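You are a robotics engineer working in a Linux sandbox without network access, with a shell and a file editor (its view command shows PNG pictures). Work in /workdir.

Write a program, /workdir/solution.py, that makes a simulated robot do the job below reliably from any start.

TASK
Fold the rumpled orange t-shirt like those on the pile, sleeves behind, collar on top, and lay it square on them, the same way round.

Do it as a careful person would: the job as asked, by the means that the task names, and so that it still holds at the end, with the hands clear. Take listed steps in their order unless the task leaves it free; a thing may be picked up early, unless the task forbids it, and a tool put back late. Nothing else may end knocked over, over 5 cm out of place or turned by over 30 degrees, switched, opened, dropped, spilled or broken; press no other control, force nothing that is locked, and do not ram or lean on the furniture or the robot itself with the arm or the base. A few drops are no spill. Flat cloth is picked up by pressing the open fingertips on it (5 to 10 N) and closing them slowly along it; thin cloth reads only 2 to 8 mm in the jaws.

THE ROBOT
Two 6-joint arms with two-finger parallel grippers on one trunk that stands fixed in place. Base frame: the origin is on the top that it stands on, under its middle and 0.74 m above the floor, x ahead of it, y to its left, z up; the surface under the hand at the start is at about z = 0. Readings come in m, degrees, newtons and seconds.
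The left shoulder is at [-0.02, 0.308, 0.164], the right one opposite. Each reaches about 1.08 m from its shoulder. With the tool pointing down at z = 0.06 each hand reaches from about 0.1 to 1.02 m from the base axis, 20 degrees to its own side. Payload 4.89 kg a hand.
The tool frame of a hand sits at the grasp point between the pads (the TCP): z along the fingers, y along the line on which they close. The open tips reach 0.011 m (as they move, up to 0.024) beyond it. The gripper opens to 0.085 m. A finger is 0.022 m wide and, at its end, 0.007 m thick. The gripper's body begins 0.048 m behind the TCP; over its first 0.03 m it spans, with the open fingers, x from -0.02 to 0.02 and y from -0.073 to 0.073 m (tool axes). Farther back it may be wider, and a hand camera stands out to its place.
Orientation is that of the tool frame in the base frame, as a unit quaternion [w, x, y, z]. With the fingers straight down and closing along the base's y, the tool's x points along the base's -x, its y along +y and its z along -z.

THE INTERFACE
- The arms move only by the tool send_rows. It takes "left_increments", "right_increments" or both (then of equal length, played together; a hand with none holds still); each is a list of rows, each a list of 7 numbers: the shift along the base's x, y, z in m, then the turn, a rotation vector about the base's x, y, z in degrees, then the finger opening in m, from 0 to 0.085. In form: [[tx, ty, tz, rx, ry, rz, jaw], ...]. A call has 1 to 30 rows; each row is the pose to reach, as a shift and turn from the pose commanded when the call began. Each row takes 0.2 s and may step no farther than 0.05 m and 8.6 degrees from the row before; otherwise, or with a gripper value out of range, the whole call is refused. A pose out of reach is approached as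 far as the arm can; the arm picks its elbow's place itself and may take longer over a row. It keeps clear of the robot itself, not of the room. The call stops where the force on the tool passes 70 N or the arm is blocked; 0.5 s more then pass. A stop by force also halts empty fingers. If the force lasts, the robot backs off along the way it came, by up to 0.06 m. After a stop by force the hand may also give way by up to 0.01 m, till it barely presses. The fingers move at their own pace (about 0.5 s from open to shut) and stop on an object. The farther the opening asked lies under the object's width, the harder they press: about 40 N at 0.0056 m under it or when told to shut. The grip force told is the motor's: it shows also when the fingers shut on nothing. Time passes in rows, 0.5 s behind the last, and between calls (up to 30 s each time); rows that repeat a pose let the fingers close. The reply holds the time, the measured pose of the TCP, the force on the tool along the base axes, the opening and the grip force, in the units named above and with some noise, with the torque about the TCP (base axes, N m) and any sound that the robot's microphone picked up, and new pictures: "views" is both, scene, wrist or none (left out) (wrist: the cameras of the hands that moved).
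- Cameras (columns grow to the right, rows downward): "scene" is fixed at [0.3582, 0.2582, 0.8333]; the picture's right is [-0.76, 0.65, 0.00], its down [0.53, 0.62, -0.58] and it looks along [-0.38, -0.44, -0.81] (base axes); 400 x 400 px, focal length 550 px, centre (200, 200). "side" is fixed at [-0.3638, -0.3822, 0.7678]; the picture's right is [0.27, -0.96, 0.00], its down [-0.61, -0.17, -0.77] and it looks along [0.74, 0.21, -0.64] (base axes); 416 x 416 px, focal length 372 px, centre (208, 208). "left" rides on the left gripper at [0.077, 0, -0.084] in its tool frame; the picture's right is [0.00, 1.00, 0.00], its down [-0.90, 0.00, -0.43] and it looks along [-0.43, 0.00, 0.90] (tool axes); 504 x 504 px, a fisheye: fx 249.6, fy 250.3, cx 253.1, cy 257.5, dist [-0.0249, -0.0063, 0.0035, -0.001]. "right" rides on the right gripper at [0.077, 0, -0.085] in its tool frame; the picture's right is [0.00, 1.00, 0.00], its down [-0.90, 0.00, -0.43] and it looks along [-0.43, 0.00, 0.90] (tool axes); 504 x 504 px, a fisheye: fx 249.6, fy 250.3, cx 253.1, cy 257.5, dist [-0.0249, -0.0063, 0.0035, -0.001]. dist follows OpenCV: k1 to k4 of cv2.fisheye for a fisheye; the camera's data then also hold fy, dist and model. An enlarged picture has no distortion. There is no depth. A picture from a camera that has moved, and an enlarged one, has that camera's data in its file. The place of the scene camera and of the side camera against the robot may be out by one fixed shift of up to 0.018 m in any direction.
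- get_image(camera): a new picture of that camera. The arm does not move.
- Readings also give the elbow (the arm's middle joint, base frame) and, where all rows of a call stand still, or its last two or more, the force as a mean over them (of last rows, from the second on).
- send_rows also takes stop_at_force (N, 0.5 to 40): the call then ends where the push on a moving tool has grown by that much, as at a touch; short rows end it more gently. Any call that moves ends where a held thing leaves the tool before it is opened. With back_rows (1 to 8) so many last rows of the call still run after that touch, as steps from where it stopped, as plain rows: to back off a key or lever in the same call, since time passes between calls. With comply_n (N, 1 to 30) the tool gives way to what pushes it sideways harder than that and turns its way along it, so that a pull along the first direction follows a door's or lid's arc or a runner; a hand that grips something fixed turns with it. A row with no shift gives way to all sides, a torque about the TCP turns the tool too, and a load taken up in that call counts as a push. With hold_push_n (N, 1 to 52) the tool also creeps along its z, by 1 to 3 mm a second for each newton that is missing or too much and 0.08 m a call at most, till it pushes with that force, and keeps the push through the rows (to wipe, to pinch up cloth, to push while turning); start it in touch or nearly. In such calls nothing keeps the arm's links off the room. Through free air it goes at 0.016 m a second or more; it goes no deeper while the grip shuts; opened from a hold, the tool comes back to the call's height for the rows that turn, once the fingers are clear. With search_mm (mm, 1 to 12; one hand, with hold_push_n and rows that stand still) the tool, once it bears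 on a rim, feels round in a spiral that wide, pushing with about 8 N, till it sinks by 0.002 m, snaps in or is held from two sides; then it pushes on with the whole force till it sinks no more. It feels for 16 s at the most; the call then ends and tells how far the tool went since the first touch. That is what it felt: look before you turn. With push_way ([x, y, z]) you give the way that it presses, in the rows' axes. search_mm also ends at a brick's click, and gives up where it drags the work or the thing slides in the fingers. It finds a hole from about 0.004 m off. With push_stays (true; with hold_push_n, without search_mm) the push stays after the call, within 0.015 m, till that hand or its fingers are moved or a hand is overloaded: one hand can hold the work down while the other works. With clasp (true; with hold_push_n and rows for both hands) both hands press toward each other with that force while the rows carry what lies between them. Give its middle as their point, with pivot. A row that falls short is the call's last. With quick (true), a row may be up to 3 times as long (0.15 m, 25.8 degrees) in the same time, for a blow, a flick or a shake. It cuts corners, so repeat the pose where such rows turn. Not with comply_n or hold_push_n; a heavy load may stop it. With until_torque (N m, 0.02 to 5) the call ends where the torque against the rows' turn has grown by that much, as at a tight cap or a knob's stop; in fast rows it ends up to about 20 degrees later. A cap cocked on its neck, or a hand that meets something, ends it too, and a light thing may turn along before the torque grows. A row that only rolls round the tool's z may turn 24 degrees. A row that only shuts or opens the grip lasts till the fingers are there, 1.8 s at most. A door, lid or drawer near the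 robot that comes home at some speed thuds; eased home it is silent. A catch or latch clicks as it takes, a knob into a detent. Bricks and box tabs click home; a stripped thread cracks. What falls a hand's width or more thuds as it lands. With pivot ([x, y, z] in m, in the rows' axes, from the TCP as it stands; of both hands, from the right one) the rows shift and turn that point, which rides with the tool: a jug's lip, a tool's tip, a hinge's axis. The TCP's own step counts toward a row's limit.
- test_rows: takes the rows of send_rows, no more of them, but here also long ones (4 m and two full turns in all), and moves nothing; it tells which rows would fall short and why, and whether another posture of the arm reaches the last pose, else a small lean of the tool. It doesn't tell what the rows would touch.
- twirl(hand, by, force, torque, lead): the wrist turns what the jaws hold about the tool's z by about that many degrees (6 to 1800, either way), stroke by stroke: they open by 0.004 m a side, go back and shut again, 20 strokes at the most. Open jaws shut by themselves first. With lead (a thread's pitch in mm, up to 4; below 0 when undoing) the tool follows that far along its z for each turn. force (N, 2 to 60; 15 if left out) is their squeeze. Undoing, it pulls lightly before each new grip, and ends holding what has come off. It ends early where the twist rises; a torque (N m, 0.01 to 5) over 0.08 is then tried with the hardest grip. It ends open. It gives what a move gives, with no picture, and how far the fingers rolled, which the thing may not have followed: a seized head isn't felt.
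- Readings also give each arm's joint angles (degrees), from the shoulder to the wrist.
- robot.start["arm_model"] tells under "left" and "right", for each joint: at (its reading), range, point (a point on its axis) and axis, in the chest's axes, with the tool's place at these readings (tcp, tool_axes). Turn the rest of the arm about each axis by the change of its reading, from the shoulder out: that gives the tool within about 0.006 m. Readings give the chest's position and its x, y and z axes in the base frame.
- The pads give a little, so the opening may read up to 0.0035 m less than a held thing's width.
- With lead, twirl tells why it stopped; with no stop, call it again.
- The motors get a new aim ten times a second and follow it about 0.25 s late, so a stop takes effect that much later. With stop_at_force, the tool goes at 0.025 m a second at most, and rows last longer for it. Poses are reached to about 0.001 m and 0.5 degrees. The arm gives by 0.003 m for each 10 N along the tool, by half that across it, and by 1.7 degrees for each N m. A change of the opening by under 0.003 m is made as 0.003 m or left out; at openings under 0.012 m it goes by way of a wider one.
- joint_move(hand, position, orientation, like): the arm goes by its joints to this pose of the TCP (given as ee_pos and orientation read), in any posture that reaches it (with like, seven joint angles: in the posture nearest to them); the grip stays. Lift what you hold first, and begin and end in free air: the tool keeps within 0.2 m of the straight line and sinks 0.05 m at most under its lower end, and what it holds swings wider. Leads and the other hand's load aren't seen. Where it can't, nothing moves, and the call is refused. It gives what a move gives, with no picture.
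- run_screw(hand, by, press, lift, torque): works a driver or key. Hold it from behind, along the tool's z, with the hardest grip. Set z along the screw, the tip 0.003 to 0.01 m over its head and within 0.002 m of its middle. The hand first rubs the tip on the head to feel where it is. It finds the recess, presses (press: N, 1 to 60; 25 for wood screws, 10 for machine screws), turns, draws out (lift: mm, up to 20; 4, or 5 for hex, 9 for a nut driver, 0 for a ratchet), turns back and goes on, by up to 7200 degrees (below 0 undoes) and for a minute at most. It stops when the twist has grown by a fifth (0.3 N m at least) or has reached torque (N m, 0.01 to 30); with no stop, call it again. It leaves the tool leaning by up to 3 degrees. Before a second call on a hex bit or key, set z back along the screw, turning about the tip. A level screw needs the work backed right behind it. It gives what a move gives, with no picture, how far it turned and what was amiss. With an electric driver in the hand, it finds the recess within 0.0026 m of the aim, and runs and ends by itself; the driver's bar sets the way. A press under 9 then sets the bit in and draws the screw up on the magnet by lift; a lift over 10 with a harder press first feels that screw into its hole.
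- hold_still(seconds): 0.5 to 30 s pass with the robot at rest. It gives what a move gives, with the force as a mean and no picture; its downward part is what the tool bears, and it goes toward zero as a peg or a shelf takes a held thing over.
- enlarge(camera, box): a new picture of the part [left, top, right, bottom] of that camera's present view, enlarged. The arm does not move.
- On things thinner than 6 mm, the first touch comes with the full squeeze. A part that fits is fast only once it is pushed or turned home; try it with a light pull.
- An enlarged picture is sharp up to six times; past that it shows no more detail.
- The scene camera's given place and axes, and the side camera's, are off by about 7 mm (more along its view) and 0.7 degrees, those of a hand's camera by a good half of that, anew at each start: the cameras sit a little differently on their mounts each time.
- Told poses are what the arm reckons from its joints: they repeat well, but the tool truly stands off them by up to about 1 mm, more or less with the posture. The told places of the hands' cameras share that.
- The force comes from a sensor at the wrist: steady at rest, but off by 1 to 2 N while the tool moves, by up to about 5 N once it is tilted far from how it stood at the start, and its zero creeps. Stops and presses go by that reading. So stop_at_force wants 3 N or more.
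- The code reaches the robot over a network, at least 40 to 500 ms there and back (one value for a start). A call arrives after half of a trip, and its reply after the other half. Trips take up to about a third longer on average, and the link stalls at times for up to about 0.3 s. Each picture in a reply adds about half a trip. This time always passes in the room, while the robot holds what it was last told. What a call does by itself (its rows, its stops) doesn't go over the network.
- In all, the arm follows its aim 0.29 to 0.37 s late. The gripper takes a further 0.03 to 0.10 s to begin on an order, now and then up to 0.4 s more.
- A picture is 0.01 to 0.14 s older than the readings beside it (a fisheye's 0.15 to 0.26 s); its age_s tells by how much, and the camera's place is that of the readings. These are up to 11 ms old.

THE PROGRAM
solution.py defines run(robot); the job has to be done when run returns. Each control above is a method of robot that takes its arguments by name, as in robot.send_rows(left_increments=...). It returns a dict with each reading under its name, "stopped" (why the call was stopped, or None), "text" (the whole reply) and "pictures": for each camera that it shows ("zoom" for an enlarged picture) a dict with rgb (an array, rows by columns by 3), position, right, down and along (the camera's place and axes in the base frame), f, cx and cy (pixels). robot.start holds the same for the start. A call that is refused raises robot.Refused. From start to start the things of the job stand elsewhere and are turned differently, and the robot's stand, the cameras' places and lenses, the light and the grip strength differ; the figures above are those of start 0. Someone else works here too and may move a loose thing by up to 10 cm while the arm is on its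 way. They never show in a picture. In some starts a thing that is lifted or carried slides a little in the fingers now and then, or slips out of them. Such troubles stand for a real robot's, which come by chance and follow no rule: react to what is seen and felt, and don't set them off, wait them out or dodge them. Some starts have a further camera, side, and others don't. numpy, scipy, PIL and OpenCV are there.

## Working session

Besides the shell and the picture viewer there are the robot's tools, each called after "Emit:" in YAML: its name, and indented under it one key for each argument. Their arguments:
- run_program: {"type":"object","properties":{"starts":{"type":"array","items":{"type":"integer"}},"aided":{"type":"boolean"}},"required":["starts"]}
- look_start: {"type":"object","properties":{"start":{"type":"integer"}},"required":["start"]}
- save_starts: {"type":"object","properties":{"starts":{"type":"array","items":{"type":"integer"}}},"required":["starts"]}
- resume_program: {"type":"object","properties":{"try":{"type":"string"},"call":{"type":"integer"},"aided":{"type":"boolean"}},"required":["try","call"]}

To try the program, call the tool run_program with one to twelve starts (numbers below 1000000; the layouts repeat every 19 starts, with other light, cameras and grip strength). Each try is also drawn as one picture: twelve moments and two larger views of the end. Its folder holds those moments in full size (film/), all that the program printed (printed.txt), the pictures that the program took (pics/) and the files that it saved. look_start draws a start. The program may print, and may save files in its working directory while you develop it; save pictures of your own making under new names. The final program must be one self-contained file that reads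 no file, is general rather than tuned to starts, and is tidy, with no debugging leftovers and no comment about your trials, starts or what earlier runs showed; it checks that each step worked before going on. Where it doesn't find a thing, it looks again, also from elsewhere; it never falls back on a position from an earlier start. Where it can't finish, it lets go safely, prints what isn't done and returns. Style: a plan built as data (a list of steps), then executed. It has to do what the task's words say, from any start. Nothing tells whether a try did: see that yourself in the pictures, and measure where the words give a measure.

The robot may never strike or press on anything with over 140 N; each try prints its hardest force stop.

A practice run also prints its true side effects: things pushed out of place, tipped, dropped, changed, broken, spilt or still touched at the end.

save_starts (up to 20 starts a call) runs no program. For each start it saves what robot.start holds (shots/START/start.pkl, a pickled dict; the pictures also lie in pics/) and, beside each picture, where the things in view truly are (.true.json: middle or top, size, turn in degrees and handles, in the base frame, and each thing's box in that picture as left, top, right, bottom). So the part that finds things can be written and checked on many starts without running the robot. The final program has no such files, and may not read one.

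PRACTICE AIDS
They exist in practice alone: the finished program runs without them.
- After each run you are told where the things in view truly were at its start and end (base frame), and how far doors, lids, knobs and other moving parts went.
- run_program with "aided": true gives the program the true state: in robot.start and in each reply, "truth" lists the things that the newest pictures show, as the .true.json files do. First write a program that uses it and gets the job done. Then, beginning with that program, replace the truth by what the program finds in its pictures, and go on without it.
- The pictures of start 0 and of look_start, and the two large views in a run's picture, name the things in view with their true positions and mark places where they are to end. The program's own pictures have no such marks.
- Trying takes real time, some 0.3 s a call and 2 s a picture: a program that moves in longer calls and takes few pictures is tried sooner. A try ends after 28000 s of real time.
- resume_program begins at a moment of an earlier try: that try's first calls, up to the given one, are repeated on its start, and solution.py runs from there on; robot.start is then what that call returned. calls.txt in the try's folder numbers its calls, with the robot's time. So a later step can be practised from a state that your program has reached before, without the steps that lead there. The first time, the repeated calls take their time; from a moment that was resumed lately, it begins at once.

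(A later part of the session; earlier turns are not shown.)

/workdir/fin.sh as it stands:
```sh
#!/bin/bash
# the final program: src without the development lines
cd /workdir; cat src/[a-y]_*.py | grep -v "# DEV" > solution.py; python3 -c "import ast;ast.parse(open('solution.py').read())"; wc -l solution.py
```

```bash
cd /workdir; cat src/e_job.py
```

```text
# ---------------------------------------------------------------- the job

AXIS = 103.0                  # the heading from hem to neck at which both hands reach all of the spread shirt
LEVEL = np.zeros(2)
CAMERA_OFFSET = 0.077         # from a hand's axis to its camera
WORK_DEPTH = 0.75             # how far ahead the work may go where no wall bounds it
BEND = 0.009                  # the cloth that a fold's rounding takes
PILE_MARGIN = 0.008           # the pile is met this far outside its top's outline
PILE_SLANT = 0.008            # its lowest shirt lies this much farther toward the collars than its top one
BASE_ROOM = 0.04              # the sliding pile is kept this far from the arm's base
DRIFT = 0.003                 # both side folds settle about this much farther from the robot than they are made
COLLAR = 0.01                 # the collar's points stand this far out of a folded shirt's rectangle
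TAPER = 0.015                 # the hem is folded this much narrower a side, since it opens most when the shirt is carried


def by_hand(*pinches):
    """Shares one or two pinches out between the hands."""
    if len(pinches) == 1:
        return {"left" if pinches[0].spot[1] > -0.3 else "right": pinches[0]}
    return dict(zip(HANDS, sorted(pinches, key=lambda pinch: -pinch.spot @ toward(55))))


def arc(start, end, rise, landing, lean, twist=0.0):
    """The ways that roll a pinched edge over from start to end, the fingers at last pointing back at the fold."""
    back = unit(start - end)
    return [Way(at(start + (end - start) * (1 - np.cos(t)) / 2, 0.01 + (landing - 0.01) * t / np.pi + rise * np.sin(t)),
                twist * t / np.pi, liked=tuple(back * lean * min(1, t / 2.5)), speed=0.16)
            for t in np.radians([40, 75, 110, 145, 180])]


class Job:
    """What is known of the table, and the steps that work on it."""

    def __init__(self, robot):
        self.robot, self.arms = robot, Arms(robot)
        self.camera_shift = {hand: np.zeros(3) for hand in HANDS}
        self.pile = self.print_place = self.home = self.offset = None
        self.cloth = self.shirt = self.packet = self.top = self.neck_place = self.sleeve = None
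        self.tried_corners = []

    # ---- looking

    def parked(self, hand):
        spot = (self.arms.room.wall - 0.26, 0.12, 0.3) if hand == "left" else (self.arms.room.wall - 0.22, -0.76, 0.22)
        return Way(np.array(spot), 0.0, LEVEL, WIDE_OPEN)

    def picture(self, hand):
        picture = self.robot.get_image(camera=hand)["pictures"][hand]
        return {**picture, "position": picture["position"] + self.arms.rotation(hand).apply(self.camera_shift[hand])}

    @staticmethod
    def above(spot, height=0.3, yaw=0.0):
        """The pose that puts a hand's camera over a spot."""
        return Way(at(spot + CAMERA_OFFSET * toward(yaw), height), yaw, None, WIDE_OPEN)

    def note_pile(self, pile):
        self.pile = pile
        self.arms.room.boxes["pile"] = (pile.origin, pile.turn - 90, at(pile.size / 2 + PILE_MARGIN, PILE_HEIGHT - 0.008))

    def find_pile(self, spots):
        """Looks down on one spot after the other until the pile shows squarely under the camera."""
        spots = list(spots)
        for _ in range(len(spots) + 3):
            if not spots:
                break
            spot = spots.pop(0)
            self.arms.travel({"right": self.above(spot, 0.28)})
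            view = TopView(self.picture("right"), PILE_HEIGHT)
            for patch in view.patches():
                pile = patch.whole and patch.folded()
                if pile and (self.packet is None or np.linalg.norm(pile.origin - self.packet.origin) > 0.1):
                    self.note_pile(pile)
                    self.print_place = pile.local(patch.printed.mean(0))
                    if np.linalg.norm(pile.origin - spot) < 0.04:
                        return
                    spots.insert(0, pile.origin)
                    break
        raise Setback("the pile is not to be seen")

    def calibrate(self):
        """Sees the pile with the right camera turned two ways, and so finds how far it sits off its told place."""
        places, turns = [], []
        for yaw in (0.0, -160.0):
            self.arms.travel({"right": self.above(self.pile.origin, 0.36, yaw)})
            piles = [patch.folded() for patch in TopView(self.picture("right"), PILE_HEIGHT).patches()]
            places += [pile.origin for pile in piles if pile and np.linalg.norm(pile.origin - self.pile.origin) < 0.03]
            turns.append(self.arms.rotation("right").as_matrix()[:2, :2])
        if len(places) == 2:
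            self.camera_shift["right"][:2] += np.linalg.solve(turns[0] - turns[1], places[1] - places[0])

    def look(self, hand="right", spot=None):
        """Finds the shirt's outline from above; where it is cut off or missing, looks again from elsewhere."""
        wall = self.arms.room.wall
        spots = [np.array([wall - 0.3, -0.26]) if spot is None else spot, np.array([0.2, -0.12]), np.array([0.33, -0.5])]
        for _ in range(4):
            if not spots:
                break
            goals = {hand: self.above(spots.pop(0), 0.35)}
            other = HANDS[hand == "left"]
            if other not in self.arms.holding:
                goals[other] = self.parked(other)
            self.arms.travel(goals)
            patches = TopView(self.picture(hand), CLOTH_HEIGHT).patches(self.pile)
            if patches and (patches[0].whole or self.arms.holding):
                self.cloth = patches[0]
                return self.cloth
            if patches:
                spots.insert(0, patches[0].middle)
        raise Setback("the shirt is not to be seen")

    def survey(self):
        """Finds the wall, the other things on the table, and the pile."""
        views = [TopView(self.robot.start["pictures"][hand], 0) for hand in HANDS]
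        walls = [wall for wall in (view.wall() for view in views) if wall is not None]
        room = self.arms.room
        room.wall = float(np.mean(walls)) + 0.003 if walls else WORK_DEPTH
        self.arms.travel({"left": self.above((room.wall - 0.27, -0.04)), "right": self.above((0.14, -0.66), 0.28)})
        view = TopView(self.picture("left"), 0)
        for name, near, far, height in (("clutter", 0.39, 0.27, 0.145), ("tall clutter", 0.14, 0.0, 0.24)):
            edge = view.clear_until(room.wall - near, room.wall - max(far, 0.04))
            middle = np.array([room.wall - (near + far) / 2, edge + 0.3])
            room.boxes[name] = (middle, 0, np.array([(near - far) / 2, 0.3, height]))
        self.neck_place = np.array([min(0.3, room.wall - 0.315), min(-0.015, room.boxes["clutter"][0][1] - 0.3 - 0.04)])
        self.find_pile(np.array([(0.14, -0.66), (0.35, -0.75), (0.35, -0.45)]))
        self.calibrate()

    # ---- spreading

    def best_corners(self):
        """The corners to lift the shirt by, the best first: where known, the sleeve that brings it down on its face."""
        cloth, hem = self.cloth, self.cloth.hem()
        sleeve = self.sleeve if hem is None else hem.world((-0.25 if cloth.face_up else 0.25, 0.3))

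        def merit(corner):
            place, angle, out = corner
            tried = sum(np.linalg.norm(place - other) < 0.06 for other in self.tried_corners[-3:])
            if sleeve is not None:
                return -np.linalg.norm(place - sleeve) - 0.15 * tried
            return np.linalg.norm(place - cloth.middle) - angle / 2500 + 0.03 * toward(45) @ toward(out) - 0.15 * tried

        return [(place, heading(toward(out) + unit(place - cloth.middle)))
                for place, _, out in sorted(cloth.corners(), key=merit, reverse=True)]

    def drag_out(self):
        """Lifts the shirt by a corner with the left hand and trails it out; returns the end that hung lowest."""
        arms = self.arms
        landing, end = np.array([0.17, -0.11]), np.array([arms.room.wall - 0.07, -0.37])
        drag = unit(end - landing)
        arms.travel({"right": self.parked("right")})
        for tip, out in self.best_corners():
            spot, across = tip - 0.033 * toward(out), out + 38
            turn = nearest_turn(heading(drag) + 180 - across, 0)
            pinch = Pinch(spot, across, slack=1, force=5, later=[
                Way(at(spot, 0.18), 0), Way(at(landing - 0.02 * drag, 0.48), turn),
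                Way(at(landing + 0.03 * drag, 0.41), turn), Way(at(end, 0.05), turn)])
            if arms.can_pinch("left", pinch):
                break
        else:
            raise Setback("no corner of the shirt is within reach")
        self.tried_corners.append(tip)
        self.sleeve = None
        arms.pinch({"left": pinch}, self.cloth.middle)
        arms.carry({"left": pinch.later})
        cloth = self.look("right", np.array([0.2, -0.24]))
        return cloth.outline[np.linalg.norm(cloth.outline - end, axis=1).argmax()], turn

    def stretch(self, tip, turn):
        """With the left hand holding on, takes another corner with the right and lays the shirt stretched between them."""
        arms, wall = self.arms, self.arms.room.wall
        end = arms.tip("left")[:2]
        spot = tip + 0.004 * unit(end - tip)
        held, line = np.array([wall - 0.05, -0.27]), toward(15)
        slack = min(0.4, np.linalg.norm(end - tip))
        raised = [Way(at(spot, 0.13), 0), Way(at(held - slack * line, 0.36), 30, np.array([-26.0, 0]))]
        later = [Way(at(held - 0.43 * line, 0.33), 30), Way(at((wall - 0.52, -0.1), 0.02), 30)]
        arms.pinch({"right": Pinch(spot, heading(end - tip) + 127, later=raised + later, force=5)}, self.cloth.middle)
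        arms.carry({"left": [Way(at(end, 0.13)), Way(at(held, 0.36), turn + 25)], "right": raised})
        pose = arms.pose("right")
        arms.play({"right": np.array([[*pose.tip - at(pull * line, 0), pose.yaw, *pose.lean, 0]
                                      for pull in np.linspace(0, 0.445 - slack, 7)[1:]])}, stop_at_force=3)
        span = np.linalg.norm(arms.tip("left") - arms.tip("right")) - 0.008
        frame = Frame(np.array([wall - 0.32, self.neck_place[1] - 0.03]), AXIS)
        ends = {"left": (held, frame.world((span / 2, 0))), "right": (held - span * line, frame.world((-span / 2, 0)))}
        arms.carry({hand: [Way(at(a + 0.1 * (b - a), 0.29)), Way(at(b, 0.12)), Way(at(b, 0.015))]
                    for hand, (a, b) in ends.items()})
        arms.let_go(hands=["right"])
        self.look()

    def shake_out(self):
        """Stretches the shirt between two of its corners; unless the hem then shows, also from the one that trails."""
        self.look("right", np.array([0.22, -0.17]))
        far, turn = self.drag_out()
        print("   trail %.3f" % np.linalg.norm(far - self.arms.tip("left")[:2]))  # DEV
        if np.linalg.norm(far - self.arms.tip("left")[:2]) < 0.33:
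            raise Setback("the shirt does not come open")
        self.stretch(far, turn)
        if not self.hem_shows():
            self.stretch(min([corner[0] for corner in self.cloth.corners()] or self.cloth.outline,
                             key=lambda place: place @ toward(AXIS - 30)), turn)
        self.tried_corners.append(self.arms.tip("left")[:2])
        self.arms.let_go()
        self.look()

    def hem_shows(self):
        hem = self.cloth.hem(AXIS)
        return hem is not None and abs(nearest_turn(hem.turn - AXIS, 0)) < 18

    def take_and_carry(self, *pinches):
        pinches = by_hand(*pinches)
        for idle in set(HANDS) - set(pinches):
            self.arms.travel({idle: self.parked(idle)})
        self.arms.pinch(pinches, self.cloth.middle)
        self.arms.carry({hand: pinch.later for hand, pinch in pinches.items()})

    def spread(self):
        """Lifts the shirt clear by its hem and lays it out at full length, its neck first."""
        hem = self.cloth.hem(AXIS)
        goal, turn = Frame(self.neck_place, AXIS), nearest_turn(AXIS - hem.turn, 0)
        pinches = []
        for side in (-1, 1):
            spot = hem.world((side * (hem.size[0] / 2 - 0.015), 0.008))
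            u = side * min(0.134, hem.size[0] / 2 - 0.018)
            top = goal.world((u, -0.015))
            pinches.append(Pinch(spot, hem.turn - 90, slack=45, later=[
                Way(at(spot + (top - spot) / 4, 0.2), 0), Way(at(top, 0.45), turn),
                Way(at(goal.world((u, -0.035)), 0.42), turn, speed=0.1), Way(at(goal.world((u, -0.385)), 0.05), turn),
                Way(at(goal.world((u, -0.425)), 0.012), turn, speed=0.15)]))
        self.take_and_carry(*pinches)
        self.arms.let_go()
        self.look()

    def measure(self, turn):
        """Finds the neck, and the hem's distance from it along the heading."""
        neck, misfit = self.cloth.neck(Frame(self.cloth.middle, turn))
        frame = Frame(neck, turn)
        self.shirt = Slab(neck, turn, np.array([2 * HALF_BODY, -self.cloth.reach(frame, 1, -1, -0.035, 0.035)]))
        return misfit < 0.002 and self.shirt.size[1] > SHIRT_LENGTH - 0.02

    def sides(self, low=-0.39, high=-0.24):
        return np.array([self.cloth.reach(self.shirt, 0, side, low, high) for side in (-1, 1)])

    def lies_flat(self):
        hem = self.cloth.hem(AXIS)
        if hem is None or self.cloth.face_up or not self.measure(hem.turn):
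            return False
        self.measure(self.shirt.turn + np.degrees(self.sides().mean() / 0.315))
        self.sleeve = self.shirt.world((0.25, -0.06))
        return np.ptp(self.sides()) > 2 * HALF_BODY - 0.04

    # ---- folding

    def fold_line(self, v):
        """How far from the shirt's middle the side folds run, at a length from the neck."""
        return self.pile.size[0] / 2 + TAPER * min(0, v + 0.12) / 0.3

    def overhang(self, side, low, high):
        """How far the shirt lies beyond a side's fold line, at the most, between two lengths from the neck."""
        return max(side * self.cloth.reach(self.shirt, 0, side, v, v + 0.02) - self.fold_line(v)
                   for v in np.arange(low, high, 0.02))

    def loose_parts(self, side):
        """Whether the hem's corner, and whether the sleeve, is still to be folded in on one side."""
        return self.overhang(side, 0.015 - self.shirt.size[1], -0.2) > 0.034, self.overhang(side, -0.2, -0.05) > 0.022

    def fold_side(self, side):
        """Folds in what lies beyond one side's fold line: the hem's corner, the sleeve, or both at once."""
        shirt, cloth = self.shirt, self.cloth
        takes, (corner, sleeve) = [], self.loose_parts(side)
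        if corner:
            u = cloth.reach(shirt, 0, side, 0.015 - shirt.size[1], 0.05 - shirt.size[1])
            takes.append((u, cloth.reach(shirt, 1, -1, *sorted((u - side * 0.055, u - side * 0.015))) + 0.016, 0.017))
        if sleeve or not corner:
            takes.append((*cloth.outermost(shirt, side, -0.105 if takes else -0.3, -0.05), 0.026))
        slant = (self.fold_line(-0.2) - self.fold_line(-0.4)) / 0.2
        beyond = self.overhang(-side, -0.2, -0.07)
        amends = np.clip(beyond - 0.005, 0, 0.01) if beyond < 0.03 else 0
        pinches = []
        for u, v, landing in takes:
            line = self.fold_line(v) - amends - side * DRIFT
            flap = max(side * u - line - 0.023, 0.6 * (side * u - line))
            spot = shirt.world((u - side * 0.008, v))
            end = shirt.world((side * (line - flap + BEND), v + 2 * flap * slant * (v < -0.3)))
            pinches.append(Pinch(spot, shirt.turn - 90, slack=40 if v < -0.3 else 20, opening=0.03,
                                 later=arc(spot, end, np.clip(0.55 * flap, 0.02, 0.06), landing, 48)))
        self.take_and_carry(*pinches)
        self.arms.let_go(0.03, -side * 0.03 * shirt.axes[0])
        self.look()

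    def lies_long(self):
        return not self.cloth.face_up and self.measure(self.shirt.turn)

    def sides_folded(self, *sides):
        if not self.lies_long():
            return False
        print("   reaches", [[round(1000 * side * self.cloth.reach(self.shirt, 0, side, v, v + 0.03)) for v in np.arange(-0.41, -0.05, 0.04)] for side in sides], "line %.3f length %.3f" % (self.fold_line(0), self.shirt.size[1]))  # DEV
        return not any(any(self.loose_parts(side)) for side in sides)

    def fold_up(self):
        """Folds the hem up to the shoulders."""
        self.measure(self.shirt.turn + np.degrees(self.sides(-0.41, -0.3).mean() / 0.355))
        shirt, line = self.shirt, -self.pile.size[1] - COLLAR
        pinches = []
        for side, edge in zip((-1, 1), self.sides(-0.41, -0.37)):
            hem = self.cloth.reach(shirt, 1, -1, edge - side * 0.02 - 0.012, edge - side * 0.02 + 0.012)
            flap = line - hem - 0.028
            spot = shirt.world((edge - side * 0.013, hem + 0.014))
            end = shirt.world((edge - side * 0.02, line + flap - 1.5 * BEND))
            pinches.append(Pinch(spot, shirt.turn + side * 38, slack=4, height=0.005, opening=0.036, force=7, thinnest=0.002,
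                                 later=arc(spot, end, 0.14, 0.028, 35, twist=-side * 70)))
        self.take_and_carry(*pinches)
        self.arms.let_go(0.036, 0.025 * shirt.axes[1])
        self.look(spot=shirt.world((0, -0.11)))

    def is_packet(self):
        """Whether the shirt is a neat packet of the pile's size; notes it, turned along the line that halves it."""
        slab, fill = self.cloth.slab(self.shirt.turn)
        low, high = (np.mean([self.cloth.reach(slab, 0, side, v - 0.02, v + 0.02) for side in (-1, 1)])
                     for v in (-0.06, 0.06))
        self.packet = Slab(slab.world(((low + high) / 2, 0)), slab.turn - np.degrees((high - low) / 0.12), slab.size)
        print("   packet", self.shirt.local(self.packet.origin).round(3), round(self.packet.turn - self.shirt.turn, 1), self.packet.size.round(3), round(fill, 2))  # DEV
        return fill > 0.85 and np.abs(slab.size - self.pile.size - PILE_MARGIN).max() < 0.027

    # ---- stacking

    def push(self, origin, facing, shift):
        """A push for the pile at origin: where the fingers touch so that they aim at its middle, their facing, the shift."""
        normal = self.home.axes @ toward(facing)
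        depth = np.abs(normal) @ self.home.size / 2 - normal[1] * PILE_SLANT
        return origin - shift * depth / (shift @ toward(facing)), facing, shift

    def room_at_base(self, origins):
        """The least room between the right arm's base and the pile, were it at these places."""
        beyond = np.abs((base_of("right") - origins) @ self.home.axes.T) - self.home.size / 2 - PILE_MARGIN
        return np.linalg.norm(np.maximum(beyond, 0), axis=1).min() - RADII[0]

    def next_push(self, goal):
        """The first push of the easiest route to the goal: one nearly square to a side, or two on neighbouring sides."""
        origin, way = self.pile.origin, goal - self.pile.origin
        facing = nearest_turn(self.home.turn, heading(way), 90)
        skew = nearest_turn(heading(way) - facing, 0)
        routes = [[(facing, way)]] if abs(skew) < 15 or np.linalg.norm(way) < 0.06 and abs(skew) < 25 else []
        for sides in permutations((facing, facing + np.copysign(90, skew))):
            for skews in product(range(-21, 22, 7), repeat=2):
                directions = toward(np.add(sides, skews)).T
                lengths = np.linalg.solve(directions.T, way)
                if lengths.min() > 0:
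                    routes.append(list(zip(sides, directions * lengths[:, None])))

        wanted = min(BASE_ROOM, self.room_at_base(np.array([origin, goal])))

        def cost(route):
            starts = (origin, origin + route[0][1])
            return sum(1 + self.arms.pushing_pose("right", *self.push(start, side, shift))[1]
                       + (nearest_turn(heading(shift) - side, 0) / 12) ** 2
                       + (max(0, wanted - self.room_at_base(np.linspace(start, start + shift, 15))) / 0.003) ** 2
                       for start, (side, shift) in zip(starts, route))

        return self.push(origin, *min(routes, key=cost)[0])

    def slide_pile(self, goal, tolerance, look):
        """Slides the pile to the goal by its lowest shirt, looking at it after each push."""
        self.arms.travel({"left": self.parked("left")})
        for _ in range(6):
            if np.linalg.norm(goal - self.pile.origin) < tolerance:
                return
            del self.arms.room.boxes["pile"]
            push = self.next_push(goal)
            if self.arms.pushing_pose("right", *push)[1] > 60 and np.linalg.norm(goal - self.pile.origin) < 0.035:
                return self.note_pile(self.pile)
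            try:
                self.arms.slide("right", *push)
            finally:
                self.note_pile(replace(self.pile, origin=self.pile.origin + push[2]))
            look()

    @property
    def work_place(self):
        return np.array([min(0.385, self.arms.room.wall - 0.225 - 0.001 * max(0, self.home.turn)), self.neck_place[1] - 0.45])

    def look_at_pile(self):
        self.find_pile([self.pile.origin])

    def fetch_pile(self):
        """Slides the pile out to where both hands reach it."""
        self.look_at_pile()
        self.home = self.home or self.pile
        self.slide_pile(self.work_place, 0.02, self.look_at_pile)
        self.look(spot=self.packet.origin)

    def pile_at_hand(self):
        return np.linalg.norm(self.pile.origin - self.work_place) < 0.05 and self.is_packet()

    def stack(self):
        """Lifts the packet by the corners of its fold, through all layers, and lays it over the pile, collar first."""
        packet, pile = self.packet, self.pile
        length, turn = packet.size[1], nearest_turn(pile.turn + 180 - packet.turn, 0)
        first, last = pile.size[1] / 2 + 0.05, 0.028 - length / 2
        pinches = []
        for side in (-1, 1):
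            u = self.cloth.reach(packet, 0, side, 0.015 - length / 2, 0.045 - length / 2) - side * 0.018
            v = self.cloth.reach(packet, 1, -1, u - side * 0.006 - 0.01, u - side * 0.006 + 0.01) + 0.012
            lift = [Way(at(packet.world((u, v + length * share)), z), 0)
                    for share, z in ((0.12, 0.09), (0.5, 0.18), (0.9, length + 0.03), (0.9, length + PILE_HEIGHT + 0.035))]
            lay = [Way(at(pile.world((-u, first + (last - first) * share)), PILE_HEIGHT + z), turn, speed=speed, wrap=0.014)
                   for share, z, speed in ((0, length + 0.035, SPEED), (0.04, length - 0.01, 0.1), (0.5, 0.55 * length, 0.1),
                                           (0.9, 0.044, 0.1), (1, 0.024, 0.1))]
            pinches.append(Pinch(packet.world((u, v)), packet.turn, slack=6, height=0.005, opening=0.048, force=10,
                                 thinnest=0.0045, pin=packet.axes[1], later=lift + lay))
        self.sleeve = self.top = None
        self.take_and_carry(*pinches)
        self.arms.tip_over(-0.03 * pile.axes[1])
        self.look_at_stack()

    def look_at_stack(self):
        self.arms.travel({"left": self.parked("left"), "right": self.above(self.pile.origin, 0.28)})
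        patches = TopView(self.picture("right"), PILE_HEIGHT + 0.015).patches()
        if not patches:
            raise Setback("the pile is not to be seen")
        self.top = min(patches, key=lambda patch: np.linalg.norm(patch.middle - self.pile.origin))

    def lies_square(self):
        """Whether the shirt keeps to the pile's edges, has nothing sticking out, and shows its print where it should."""
        uv = self.pile.local(self.top.outline)
        bulge = max((side * uv[:, axis]).max() - side * self.top.reach(self.pile, axis, side, -0.06, 0.06)
                    for axis in (0, 1) for side in (-1, 1))
        print("   top", uv.min(0).round(3), uv.max(0).round(3), "bulge %.3f" % bulge, "pile", (self.pile.size / 2).round(3), "print", (self.pile.local(self.top.printed.mean(0)) - self.print_place).round(3) if self.top.face_up else None)  # DEV
        return self.top.face_up and bulge < 0.022 and (np.abs(uv).max(0) - self.pile.size / 2).max() < 0.028 \
            and np.abs(self.pile.local(self.top.printed.mean(0)) - self.print_place).max() < 0.032

    def return_pile(self):
        """Slides the pile back to where it stood, following it by the shirt that lies on it."""
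        self.look_at_stack()
        self.follow()
        self.slide_pile(self.home.origin, 0.015, lambda: (self.look_at_stack(), self.follow()))

    def follow(self):
        """Keeps track of the covered pile by the shirt on it."""
        cover = self.top.slab(self.pile.turn)[0]
        if self.offset is None:
            self.offset = (cover.local(self.pile.origin), self.pile.turn - cover.turn)
        self.note_pile(replace(self.pile, origin=cover.world(self.offset[0]), turn=cover.turn + self.offset[1]))

    def pile_is_home(self):
        print("   home", (self.pile.origin - self.home.origin).round(3), round(self.pile.turn - self.home.turn))  # DEV
        return np.linalg.norm(self.pile.origin - self.home.origin) < 0.035

    def withdraw(self):
        self.arms.break_off()
        self.arms.travel({hand: self.parked(hand) for hand in HANDS})

    # ---- starting afresh

    def carry_off(self):
        """Takes the shirt from over the pile back to the bare table, in the hand that holds most of it."""
        arms = self.arms
        hand = max(arms.holding, key=lambda h: arms.reading[h + "_width"])
        for other in set(arms.holding) - {hand}:
            arms.let_go(hands=[other])
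            arms.travel({other: self.parked(other)})
        landing, end = np.array([0.2, -0.2]), np.array([arms.room.wall - 0.15, -0.1])
        arms.carry({hand: [Way(at(arms.tip(hand), 0.25)), Way(at(landing, 0.5)), Way(at(landing, 0.41)), Way(at(end, 0.05))]})
        arms.let_go()
        return end

    def make_room(self):
        """Where the pile has been slid out: takes a badly laid shirt off it, and slides it back."""
        if self.home is None:
            return
        self.arms.travel({"left": self.parked("left"), "right": self.above(np.array([0.3, -0.3]), 0.35)})
        if len(TopView(self.picture("right"), CLOTH_HEIGHT).patches()) < 2:
            self.look_at_stack()
            far = max(self.top.outline, key=lambda place: np.linalg.norm(place - self.pile.origin))
            on_top = np.linalg.norm(far - self.pile.origin) < 0.2
            spot = self.pile.world((-0.06, 0.05)) if on_top else far + 0.01 * unit(self.pile.origin - far)
            self.arms.travel({"right": self.parked("right")})
            pinch = Pinch(spot, self.pile.turn, height=PILE_HEIGHT + 0.02 if on_top else 0.004)
            self.arms.pinch({"left": pinch}, self.top.middle)
            self.sleeve = self.carry_off()
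        self.packet = self.top = self.offset = None
        self.look_at_pile()
        self.slide_pile(self.home.origin, 0.02, self.look_at_pile)
        self.home = None

    def recover(self):
        """Empties the hands after a setback, keeping what they carry off the pile."""
        arms = self.arms
        carrying = any(arms.tip(hand)[2] > 0.05 and arms.reading[hand + "_width"] > THINNEST_CLOTH for hand in arms.holding)
        if carrying and self.home is not None:
            self.carry_off()
        arms.break_off()

    def put_back(self):
        """On giving up, brings the pile back to its place, with the shirt if that lies wholly on it."""
        if self.top is not None and np.abs(self.pile.local(self.top.outline)).max() < 0.15:
            self.return_pile()
        else:
            self.make_room()
```

```bash
cd /workdir; ./fin.sh; cp solution.py /tmp/final_b.py; cp -r src src_v7; grep -n "DEV" solution.py | head
```

```text
1277 solution.py
```

Emit:
run_program:
  starts: [195,196,197,198,199,200,201,202,203,204,205,206]

```text
start 195: the program ran to its end; ended at 270 s after 103 calls; force stops 0; side effects: none; picture: runs/042_start195/film.png
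truly, at the start (base frame, m): orange t-shirt middle [0.124, -0.205, 0.026], its own corners (two of the hem, then the upper outer ends) [[0.137, -0.191, 0.001], [0.07, -0.2, 0.001], [0.029, -0.205, 0.005], [0.217, -0.173, 0.001]], the middle of its top edge [0.018, -0.16, 0.001], 24% lying open; yellow plug middle [0.164, 0.022, 0.008], turned -90.0 degrees; folded orange t-shirt middle [0.098, -0.648, 0.052], turned -104.0 degrees; folded orange t-shirt middle [0.106, -0.658, 0.031], turned -103.0 degrees; yellow plug middle [0.164, 0.13, 0.008], turned -90.0 degrees; folded orange t-shirt middle [0.102, -0.649, 0.01], turned -106.0 degrees; yellow lead middle [0.13, 0.076, 0.003]; white plug middle [0.166, 0.174, 0.008], turned -90.0 degrees
truly, at the end (base frame, m): orange t-shirt middle [0.09, -0.653, 0.078], its own corners (two of the hem, then the upper outer ends) [[0.188, -0.631, 0.068], [0.166, -0.72, 0.069], [0.113, -0.726, 0.083], [0.11, -0.669, 0.085]], the middle of its top edge [0.197, -0.676, 0.064], 27% lying open; folded orange t-shirt middle [0.101, -0.656, 0.052], turned -104.0 degrees; yellow plug middle [0.164, 0.13, 0.008], turned -90.0 degrees; folded orange t-shirt middle [0.11, -0.663, 0.031], turned -104.0 degrees; white plug middle [0.166, 0.174, 0.008], turned -90.0 degrees; yellow plug middle [0.164, 0.022, 0.008], turned -90.0 degrees; folded orange t-shirt middle [0.105, -0.661, 0.01], turned -104.0 degrees; wiring chart middle [0.497, 0.38, 0.133], turned -90.0 degrees; yellow lead middle [0.13, 0.076, 0.003]; white plug middle [0.166, 0.282, 0.008], turned -90.0 degrees; white lead middle [0.13, 0.229, 0.003]

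start 196: the program ran to its end; ended at 255 s after 99 calls; force stops 0; side effects: none; picture: runs/042_start196/film.png
truly, at the start (base frame, m): orange t-shirt middle [0.264, -0.112, 0.026], its own corners (two of the hem, then the upper outer ends) [[0.265, -0.093, 0.001], [0.221, -0.143, 0.001], [0.193, -0.175, 0.005], [0.314, -0.027, 0.001]], the middle of its top edge [0.154, -0.147, 0.001], 24% lying open; yellow plug middle [0.214, 0.072, 0.008], turned -90.0 degrees; yellow plug middle [0.214, 0.18, 0.008], turned -90.0 degrees; yellow lead middle [0.18, 0.126, 0.003]; folded orange t-shirt middle [0.121, -0.662, 0.052], turned -83.0 degrees; folded orange t-shirt middle [0.133, -0.657, 0.031], turned -82.0 degrees; white plug middle [0.216, 0.224, 0.008], turned -90.0 degrees
truly, at the end (base frame, m): orange t-shirt middle [0.119, -0.671, 0.076], its own corners (two of the hem, then the upper outer ends) [[0.187, -0.609, 0.071], [0.194, -0.717, 0.073], [0.149, -0.711, 0.081], [0.133, -0.625, 0.077]], the middle of its top edge [0.24, -0.668, 0.064], 30% lying open; yellow plug middle [0.214, 0.072, 0.008], turned -90.0 degrees; yellow plug middle [0.214, 0.18, 0.008], turned -90.0 degrees; white plug middle [0.216, 0.224, 0.008], turned -90.0 degrees; folded orange t-shirt middle [0.14, -0.66, 0.031], turned -82.0 degrees; yellow lead middle [0.18, 0.126, 0.003]; folded orange t-shirt middle [0.136, -0.659, 0.01], turned -82.0 degrees; white lead middle [0.18, 0.279, 0.003]; white plug middle [0.216, 0.332, 0.008], turned -90.0 degrees; wiring chart middle [0.547, 0.43, 0.133], turned -90.0 degrees

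start 197: the program ran to its end; ended at 282 s after 100 calls; force stops 0; side effects: none; picture: runs/042_start197/film.png
truly, at the start (base frame, m): orange t-shirt middle [0.217, -0.18, 0.026], its own corners (two of the hem, then the upper outer ends) [[0.227, -0.164, 0.001], [0.164, -0.186, 0.001], [0.124, -0.2, 0.005], [0.302, -0.13, 0.001]], the middle of its top edge [0.104, -0.158, 0.001], 23% lying open; yellow plug middle [0.164, 0.022, 0.008], turned -90.0 degrees
truly, at the end (base frame, m): orange t-shirt middle [0.054, -0.637, 0.079], its own corners (two of the hem, then the upper outer ends) [[0.133, -0.611, 0.066], [0.107, -0.667, 0.073], [0.106, -0.701, 0.077], [0.077, -0.602, 0.088]], the middle of its top edge [0.179, -0.639, 0.063], 26% lying open; yellow plug middle [0.164, 0.13, 0.008], turned -90.0 degrees; white plug middle [0.167, 0.174, 0.008], turned -90.0 degrees; yellow plug middle [0.164, 0.022, 0.008], turned -90.0 degrees; yellow lead middle [0.13, 0.076, 0.003]; folded orange t-shirt middle [0.063, -0.635, 0.052], turned -89.0 degrees; wiring chart middle [0.497, 0.38, 0.133], turned -90.0 degrees; folded orange t-shirt middle [0.076, -0.636, 0.031], turned -89.0 degrees; white plug middle [0.167, 0.282, 0.008], turned -90.0 degrees; white lead middle [0.13, 0.229, 0.003]; folded orange t-shirt middle [0.072, -0.635, 0.01], turned -89.0 degrees

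start 198: the program ran to its end; ended at 253 s after 97 calls; force stops 0; side effects: none; picture: runs/042_start198/film.png
truly, at the start (base frame, m): orange t-shirt middle [0.249, -0.133, 0.026], its own corners (two of the hem, then the upper outer ends) [[0.262, -0.12, 0.001], [0.195, -0.127, 0.001], [0.154, -0.132, 0.005], [0.343, -0.103, 0.001]], the middle of its top edge [0.144, -0.086, 0.001], 24% lying open; yellow plug middle [0.214, 0.072, 0.008], turned -90.0 degrees; folded orange t-shirt middle [0.169, -0.613, 0.052], turned -80.0 degrees; folded orange t-shirt middle [0.181, -0.608, 0.031], turned -79.0 degrees; folded orange t-shirt middle [0.175, -0.604, 0.01], turned -81.0 degrees; yellow lead middle [0.18, 0.126, 0.003]; yellow plug middle [0.214, 0.18, 0.008], turned -90.0 degrees
truly, at the end (base frame, m): orange t-shirt middle [0.163, -0.619, 0.078], its own corners (two of the hem, then the upper outer ends) [[0.253, -0.549, 0.07], [0.232, -0.663, 0.085], [0.213, -0.687, 0.086], [0.166, -0.572, 0.081]], the middle of its top edge [0.271, -0.594, 0.064], 27% lying open; folded orange t-shirt middle [0.168, -0.621, 0.052], turned -80.0 degrees; folded orange t-shirt middle [0.18, -0.615, 0.031], turned -79.0 degrees; yellow plug middle [0.214, 0.072, 0.008], turned -90.0 degrees; yellow plug middle [0.214, 0.18, 0.008], turned -90.0 degrees; white plug middle [0.217, 0.224, 0.008], turned -90.0 degrees; folded orange t-shirt middle [0.177, -0.613, 0.01], turned -80.0 degrees; yellow lead middle [0.18, 0.126, 0.003]; white lead middle [0.18, 0.279, 0.003]; white plug middle [0.217, 0.332, 0.008], turned -90.0 degrees; wiring chart middle [0.547, 0.43, 0.133], turned -90.0 degrees

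start 199: the program ran to its end; ended at 308 s after 110 calls; force stops 0; side effects: none; picture: runs/042_start199/film.png
truly, at the start (base frame, m): orange t-shirt middle [0.103, -0.155, 0.026], its own corners (two of the hem, then the upper outer ends) [[0.109, -0.137, 0.001], [0.053, -0.174, 0.001], [0.017, -0.197, 0.005], [0.173, -0.086, 0.001]], the middle of its top edge [-0.012, -0.16, 0.001], 24% lying open; yellow plug middle [0.164, -0.028, 0.008], turned -90.0 degrees; yellow plug middle [0.164, 0.08, 0.008], turned -90.0 degrees; wiring chart middle [0.497, 0.33, 0.133], turned -90.0 degrees; yellow lead middle [0.13, 0.026, 0.003]; white plug middle [0.166, 0.124, 0.008], turned -90.0 degrees
truly, at the end (base frame, m): orange t-shirt middle [0.111, -0.727, 0.078], its own corners (two of the hem, then the upper outer ends) [[0.176, -0.675, 0.078], [0.184, -0.737, 0.078], [0.168, -0.78, 0.084], [0.144, -0.695, 0.081]], the middle of its top edge [0.222, -0.714, 0.064], 26% lying open; folded orange t-shirt middle [0.117, -0.725, 0.052], turned -81.0 degrees; folded orange t-shirt middle [0.13, -0.719, 0.031], turned -80.0 degrees; folded orange t-shirt middle [0.128, -0.718, 0.01], turned -81.0 degrees; white plug middle [0.166, 0.124, 0.008], turned -90.0 degrees; wiring chart middle [0.497, 0.33, 0.133], turned -90.0 degrees; yellow plug middle [0.164, 0.08, 0.008], turned -90.0 degrees; white plug middle [0.166, 0.232, 0.008], turned -90.0 degrees; white lead middle [0.13, 0.179, 0.003]; yellow plug middle [0.164, -0.028, 0.008], turned -90.0 degrees; yellow lead middle [0.13, 0.026, 0.003]

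start 200: the program ran to its end; ended at 274 s after 97 calls; force stops 0; side effects: none; picture: runs/042_start200/film.png
truly, at the start (base frame, m): orange t-shirt middle [0.171, -0.208, 0.026], its own corners (two of the hem, then the upper outer ends) [[0.182, -0.193, 0.001], [0.118, -0.211, 0.001], [0.077, -0.222, 0.005], [0.26, -0.164, 0.001]], the middle of its top edge [0.06, -0.178, 0.001], 24% lying open; yellow plug middle [0.164, 0.022, 0.008], turned -90.0 degrees; yellow plug middle [0.164, 0.13, 0.008], turned -90.0 degrees; yellow lead middle [0.13, 0.076, 0.003]; white plug middle [0.167, 0.174, 0.008], turned -90.0 degrees
truly, at the end (base frame, m): orange t-shirt middle [0.078, -0.695, 0.078], its own corners (two of the hem, then the upper outer ends) [[0.135, -0.635, 0.075], [0.166, -0.707, 0.067], [0.141, -0.745, 0.076], [0.092, -0.639, 0.085]], the middle of its top edge [0.194, -0.663, 0.064], 27% lying open; folded orange t-shirt middle [0.084, -0.691, 0.052], turned -70.0 degrees; yellow plug middle [0.164, 0.13, 0.008], turned -90.0 degrees; folded orange t-shirt middle [0.095, -0.69, 0.031], turned -69.0 degrees; white plug middle [0.167, 0.174, 0.008], turned -90.0 degrees; yellow plug middle [0.164, 0.022, 0.008], turned -90.0 degrees; folded orange t-shirt middle [0.092, -0.69, 0.01], turned -69.0 degrees; yellow lead middle [0.13, 0.076, 0.003]; wiring chart middle [0.497, 0.38, 0.133], turned -90.0 degrees; white plug middle [0.167, 0.282, 0.008], turned -90.0 degrees; white lead middle [0.13, 0.229, 0.003]

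start 201: the program ran to its end; ended at 258 s after 100 calls; force stops 0; side effects: none; picture: runs/042_start201/film.png
truly, at the start (base frame, m): orange t-shirt middle [0.182, -0.215, 0.026], its own corners (two of the hem, then the upper outer ends) [[0.188, -0.197, 0.001], [0.131, -0.233, 0.001], [0.096, -0.256, 0.005], [0.253, -0.147, 0.001]], the middle of its top edge [0.067, -0.219, 0.001], 24% lying open; yellow plug middle [0.164, 0.022, 0.008], turned -90.0 degrees; yellow plug middle [0.164, 0.13, 0.008], turned -90.0 degrees; yellow lead middle [0.13, 0.076, 0.003]; white plug middle [0.166, 0.174, 0.008], turned -90.0 degrees
truly, at the end (base frame, m): orange t-shirt middle [0.067, -0.656, 0.077], its own corners (two of the hem, then the upper outer ends) [[0.129, -0.577, 0.065], [0.147, -0.664, 0.082], [0.147, -0.706, 0.075], [0.085, -0.661, 0.08]], the middle of its top edge [0.171, -0.61, 0.064], 27% lying open; yellow plug middle [0.164, 0.13, 0.008], turned -90.0 degrees; white plug middle [0.166, 0.174, 0.008], turned -90.0 degrees; yellow plug middle [0.164, 0.022, 0.008], turned -90.0 degrees; folded orange t-shirt middle [0.073, -0.652, 0.052], turned -69.0 degrees; folded orange t-shirt middle [0.084, -0.652, 0.031], turned -68.0 degrees; yellow lead middle [0.13, 0.076, 0.003]; wiring chart middle [0.497, 0.38, 0.133], turned -90.0 degrees; white plug middle [0.166, 0.282, 0.008], turned -90.0 degrees; folded orange t-shirt middle [0.08, -0.65, 0.01], turned -68.0 degrees; white lead middle [0.13, 0.229, 0.003]

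start 202: the program ran to its end; ended at 257 s after 98 calls; force stops 0; side effects: none; picture: runs/042_start202/film.png
truly, at the start (base frame, m): orange t-shirt middle [0.181, -0.136, 0.026], its own corners (two of the hem, then the upper outer ends) [[0.189, -0.119, 0.001], [0.13, -0.151, 0.001], [0.093, -0.172, 0.005], [0.257, -0.073, 0.001]], the middle of its top edge [0.066, -0.133, 0.001], 24% lying open; yellow plug middle [0.164, 0.022, 0.008], turned -90.0 degrees; yellow plug middle [0.164, 0.13, 0.008], turned -90.0 degrees; yellow lead middle [0.13, 0.076, 0.003]; white plug middle [0.166, 0.174, 0.008], turned -90.0 degrees
truly, at the end (base frame, m): orange t-shirt middle [0.063, -0.674, 0.078], its own corners (two of the hem, then the upper outer ends) [[0.159, -0.605, 0.069], [0.141, -0.701, 0.079], [0.094, -0.736, 0.083], [0.085, -0.673, 0.095]], the middle of its top edge [0.171, -0.65, 0.064], 27% lying open; yellow plug middle [0.164, 0.13, 0.008], turned -90.0 degrees; white plug middle [0.166, 0.174, 0.008], turned -90.0 degrees; folded orange t-shirt middle [0.072, -0.674, 0.052], turned -83.0 degrees; yellow plug middle [0.164, 0.022, 0.008], turned -90.0 degrees; folded orange t-shirt middle [0.085, -0.669, 0.031], turned -82.0 degrees; yellow lead middle [0.13, 0.076, 0.003]; wiring chart middle [0.497, 0.38, 0.133], turned -90.0 degrees; folded orange t-shirt middle [0.083, -0.667, 0.01], turned -83.0 degrees; white plug middle [0.166, 0.282, 0.008], turned -90.0 degrees; white lead middle [0.13, 0.229, 0.003]

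start 203: the program ran to its end; ended at 231 s after 97 calls; force stops 0; side effects: none; picture: runs/042_start203/film.png
truly, at the start (base frame, m): orange t-shirt middle [0.267, -0.086, 0.026], its own corners (two of the hem, then the upper outer ends) [[0.272, -0.068, 0.001], [0.217, -0.105, 0.001], [0.182, -0.129, 0.005], [0.336, -0.015, 0.001]], the middle of its top edge [0.152, -0.094, 0.001], 24% lying open; folded orange t-shirt middle [0.159, -0.631, 0.052], turned -98.0 degrees; folded orange t-shirt middle [0.169, -0.64, 0.031], turned -97.0 degrees; yellow plug middle [0.214, 0.072, 0.008], turned -90.0 degrees; folded orange t-shirt middle [0.163, -0.636, 0.01], turned -100.0 degrees; yellow plug middle [0.214, 0.18, 0.008], turned -90.0 degrees; yellow lead middle [0.18, 0.126, 0.003]; white plug middle [0.216, 0.224, 0.008], turned -90.0 degrees
truly, at the end (base frame, m): orange t-shirt middle [0.148, -0.637, 0.076], its own corners (two of the hem, then the upper outer ends) [[0.233, -0.608, 0.072], [0.216, -0.687, 0.076], [0.164, -0.683, 0.072], [0.153, -0.625, 0.074]], the middle of its top edge [0.264, -0.65, 0.064], 28% lying open; folded orange t-shirt middle [0.159, -0.638, 0.052], turned -98.0 degrees; folded orange t-shirt middle [0.168, -0.647, 0.031], turned -97.0 degrees; yellow plug middle [0.214, 0.072, 0.008], turned -90.0 degrees; yellow plug middle [0.214, 0.18, 0.008], turned -90.0 degrees; folded orange t-shirt middle [0.164, -0.645, 0.01], turned -98.0 degrees; white plug middle [0.216, 0.224, 0.008], turned -90.0 degrees; yellow lead middle [0.18, 0.126, 0.003]; white lead middle [0.18, 0.279, 0.003]; white plug middle [0.216, 0.332, 0.008], turned -90.0 degrees; wiring chart middle [0.547, 0.43, 0.133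], turned -90.0 degrees

start 204: the program ran to its end; ended at 249 s after 96 calls; force stops 0; side effects: none; picture: runs/042_start204/film.png
truly, at the start (base frame, m): orange t-shirt middle [0.109, -0.175, 0.026], its own corners (two of the hem, then the upper outer ends) [[0.114, -0.157, 0.001], [0.059, -0.194, 0.001], [0.024, -0.218, 0.005], [0.179, -0.105, 0.001]], the middle of its top edge [-0.006, -0.181, 0.001], 24% lying open; yellow plug middle [0.164, 0.022, 0.008], turned -90.0 degrees; yellow plug middle [0.164, 0.13, 0.008], turned -90.0 degrees
truly, at the end (base frame, m): orange t-shirt middle [0.138, -0.65, 0.078], its own corners (two of the hem, then the upper outer ends) [[0.212, -0.605, 0.064], [0.207, -0.677, 0.067], [0.17, -0.717, 0.077], [0.137, -0.62, 0.083]], the middle of its top edge [0.259, -0.642, 0.063], 28% lying open; folded orange t-shirt middle [0.144, -0.648, 0.052], turned -86.0 degrees; folded orange t-shirt middle [0.157, -0.644, 0.031], turned -85.0 degrees; folded orange t-shirt middle [0.155, -0.643, 0.01], turned -86.0 degrees; yellow plug middle [0.164, 0.13, 0.008], turned -90.0 degrees; white plug middle [0.167, 0.174, 0.008], turned -90.0 degrees; yellow plug middle [0.164, 0.022, 0.008], turned -90.0 degrees; yellow lead middle [0.13, 0.076, 0.003]; wiring chart middle [0.497, 0.38, 0.133], turned -90.0 degrees; white plug middle [0.167, 0.282, 0.008], turned -90.0 degrees; white lead middle [0.13, 0.229, 0.003]

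start 205: the program ran to its end; ended at 259 s after 109 calls; force stops 0; side effects: none; picture: runs/042_start205/film.png
truly, at the start (base frame, m): orange t-shirt middle [0.164, -0.159, 0.026], its own corners (two of the hem, then the upper outer ends) [[0.175, -0.144, 0.001], [0.11, -0.16, 0.001], [0.069, -0.17, 0.005], [0.253, -0.117, 0.001]], the middle of its top edge [0.053, -0.125, 0.001], 24% lying open; folded orange t-shirt middle [0.194, -0.648, 0.052], turned -69.0 degrees; folded orange t-shirt middle [0.204, -0.649, 0.031], turned -67.0 degrees; folded orange t-shirt middle [0.197, -0.644, 0.01], turned -70.0 degrees; yellow plug middle [0.214, 0.072, 0.008], turned -90.0 degrees; yellow plug middle [0.214, 0.18, 0.008], turned -90.0 degrees; yellow lead middle [0.18, 0.126, 0.003]
truly, at the end (base frame, m): orange t-shirt middle [0.183, -0.652, 0.076], its own corners (two of the hem, then the upper outer ends) [[0.236, -0.539, 0.064], [0.277, -0.654, 0.068], [0.239, -0.69, 0.079], [0.197, -0.651, 0.082]], the middle of its top edge [0.293, -0.616, 0.064], 29% lying open; folded orange t-shirt middle [0.191, -0.647, 0.052], turned -68.0 degrees; folded orange t-shirt middle [0.202, -0.647, 0.031], turned -67.0 degrees; folded orange t-shirt middle [0.198, -0.646, 0.01], turned -68.0 degrees; yellow plug middle [0.214, 0.072, 0.008], turned -90.0 degrees; yellow plug middle [0.214, 0.18, 0.008], turned -90.0 degrees; white plug middle [0.216, 0.224, 0.008], turned -90.0 degrees; yellow lead middle [0.18, 0.126, 0.003]; white lead middle [0.18, 0.279, 0.003]; white plug middle [0.216, 0.332, 0.008], turned -90.0 degrees; wiring chart middle [0.547, 0.43, 0.133], turned -90.0 degrees

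start 206: the program ran to its end; ended at 252 s after 97 calls; force stops 0; side effects: none; picture: runs/042_start206/film.png
truly, at the start (base frame, m): orange t-shirt middle [0.241, -0.134, 0.026], its own corners (two of the hem, then the upper outer ends) [[0.252, -0.119, 0.001], [0.187, -0.135, 0.001], [0.146, -0.145, 0.005], [0.33, -0.092, 0.001]], the middle of its top edge [0.13, -0.101, 0.001], 24% lying open; folded orange t-shirt middle [0.226, -0.602, 0.052], turned -71.0 degrees; folded orange t-shirt middle [0.237, -0.601, 0.031], turned -70.0 degrees; folded orange t-shirt middle [0.23, -0.596, 0.01], turned -73.0 degrees; yellow plug middle [0.214, 0.072, 0.008], turned -90.0 degrees
truly, at the end (base frame, m): orange t-shirt middle [0.218, -0.603, 0.078], its own corners (two of the hem, then the upper outer ends) [[0.284, -0.527, 0.064], [0.307, -0.617, 0.065], [0.278, -0.648, 0.085], [0.221, -0.561, 0.08]], the middle of its top edge [0.329, -0.575, 0.064], 27% lying open; folded orange t-shirt middle [0.225, -0.602, 0.052], turned -70.0 degrees; folded orange t-shirt middle [0.236, -0.601, 0.031], turned -69.0 degrees; folded orange t-shirt middle [0.232, -0.599, 0.01], turned -70.0 degrees; yellow plug middle [0.214, 0.072, 0.008], turned -90.0 degrees; yellow plug middle [0.214, 0.18, 0.008], turned -90.0 degrees; white plug middle [0.216, 0.224, 0.008], turned -90.0 degrees; yellow lead middle [0.18, 0.126, 0.003]; white lead middle [0.18, 0.279, 0.003]; white plug middle [0.216, 0.332, 0.008], turned -90.0 degrees; wiring chart middle [0.547, 0.43, 0.133], turned -90.0 degrees
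```

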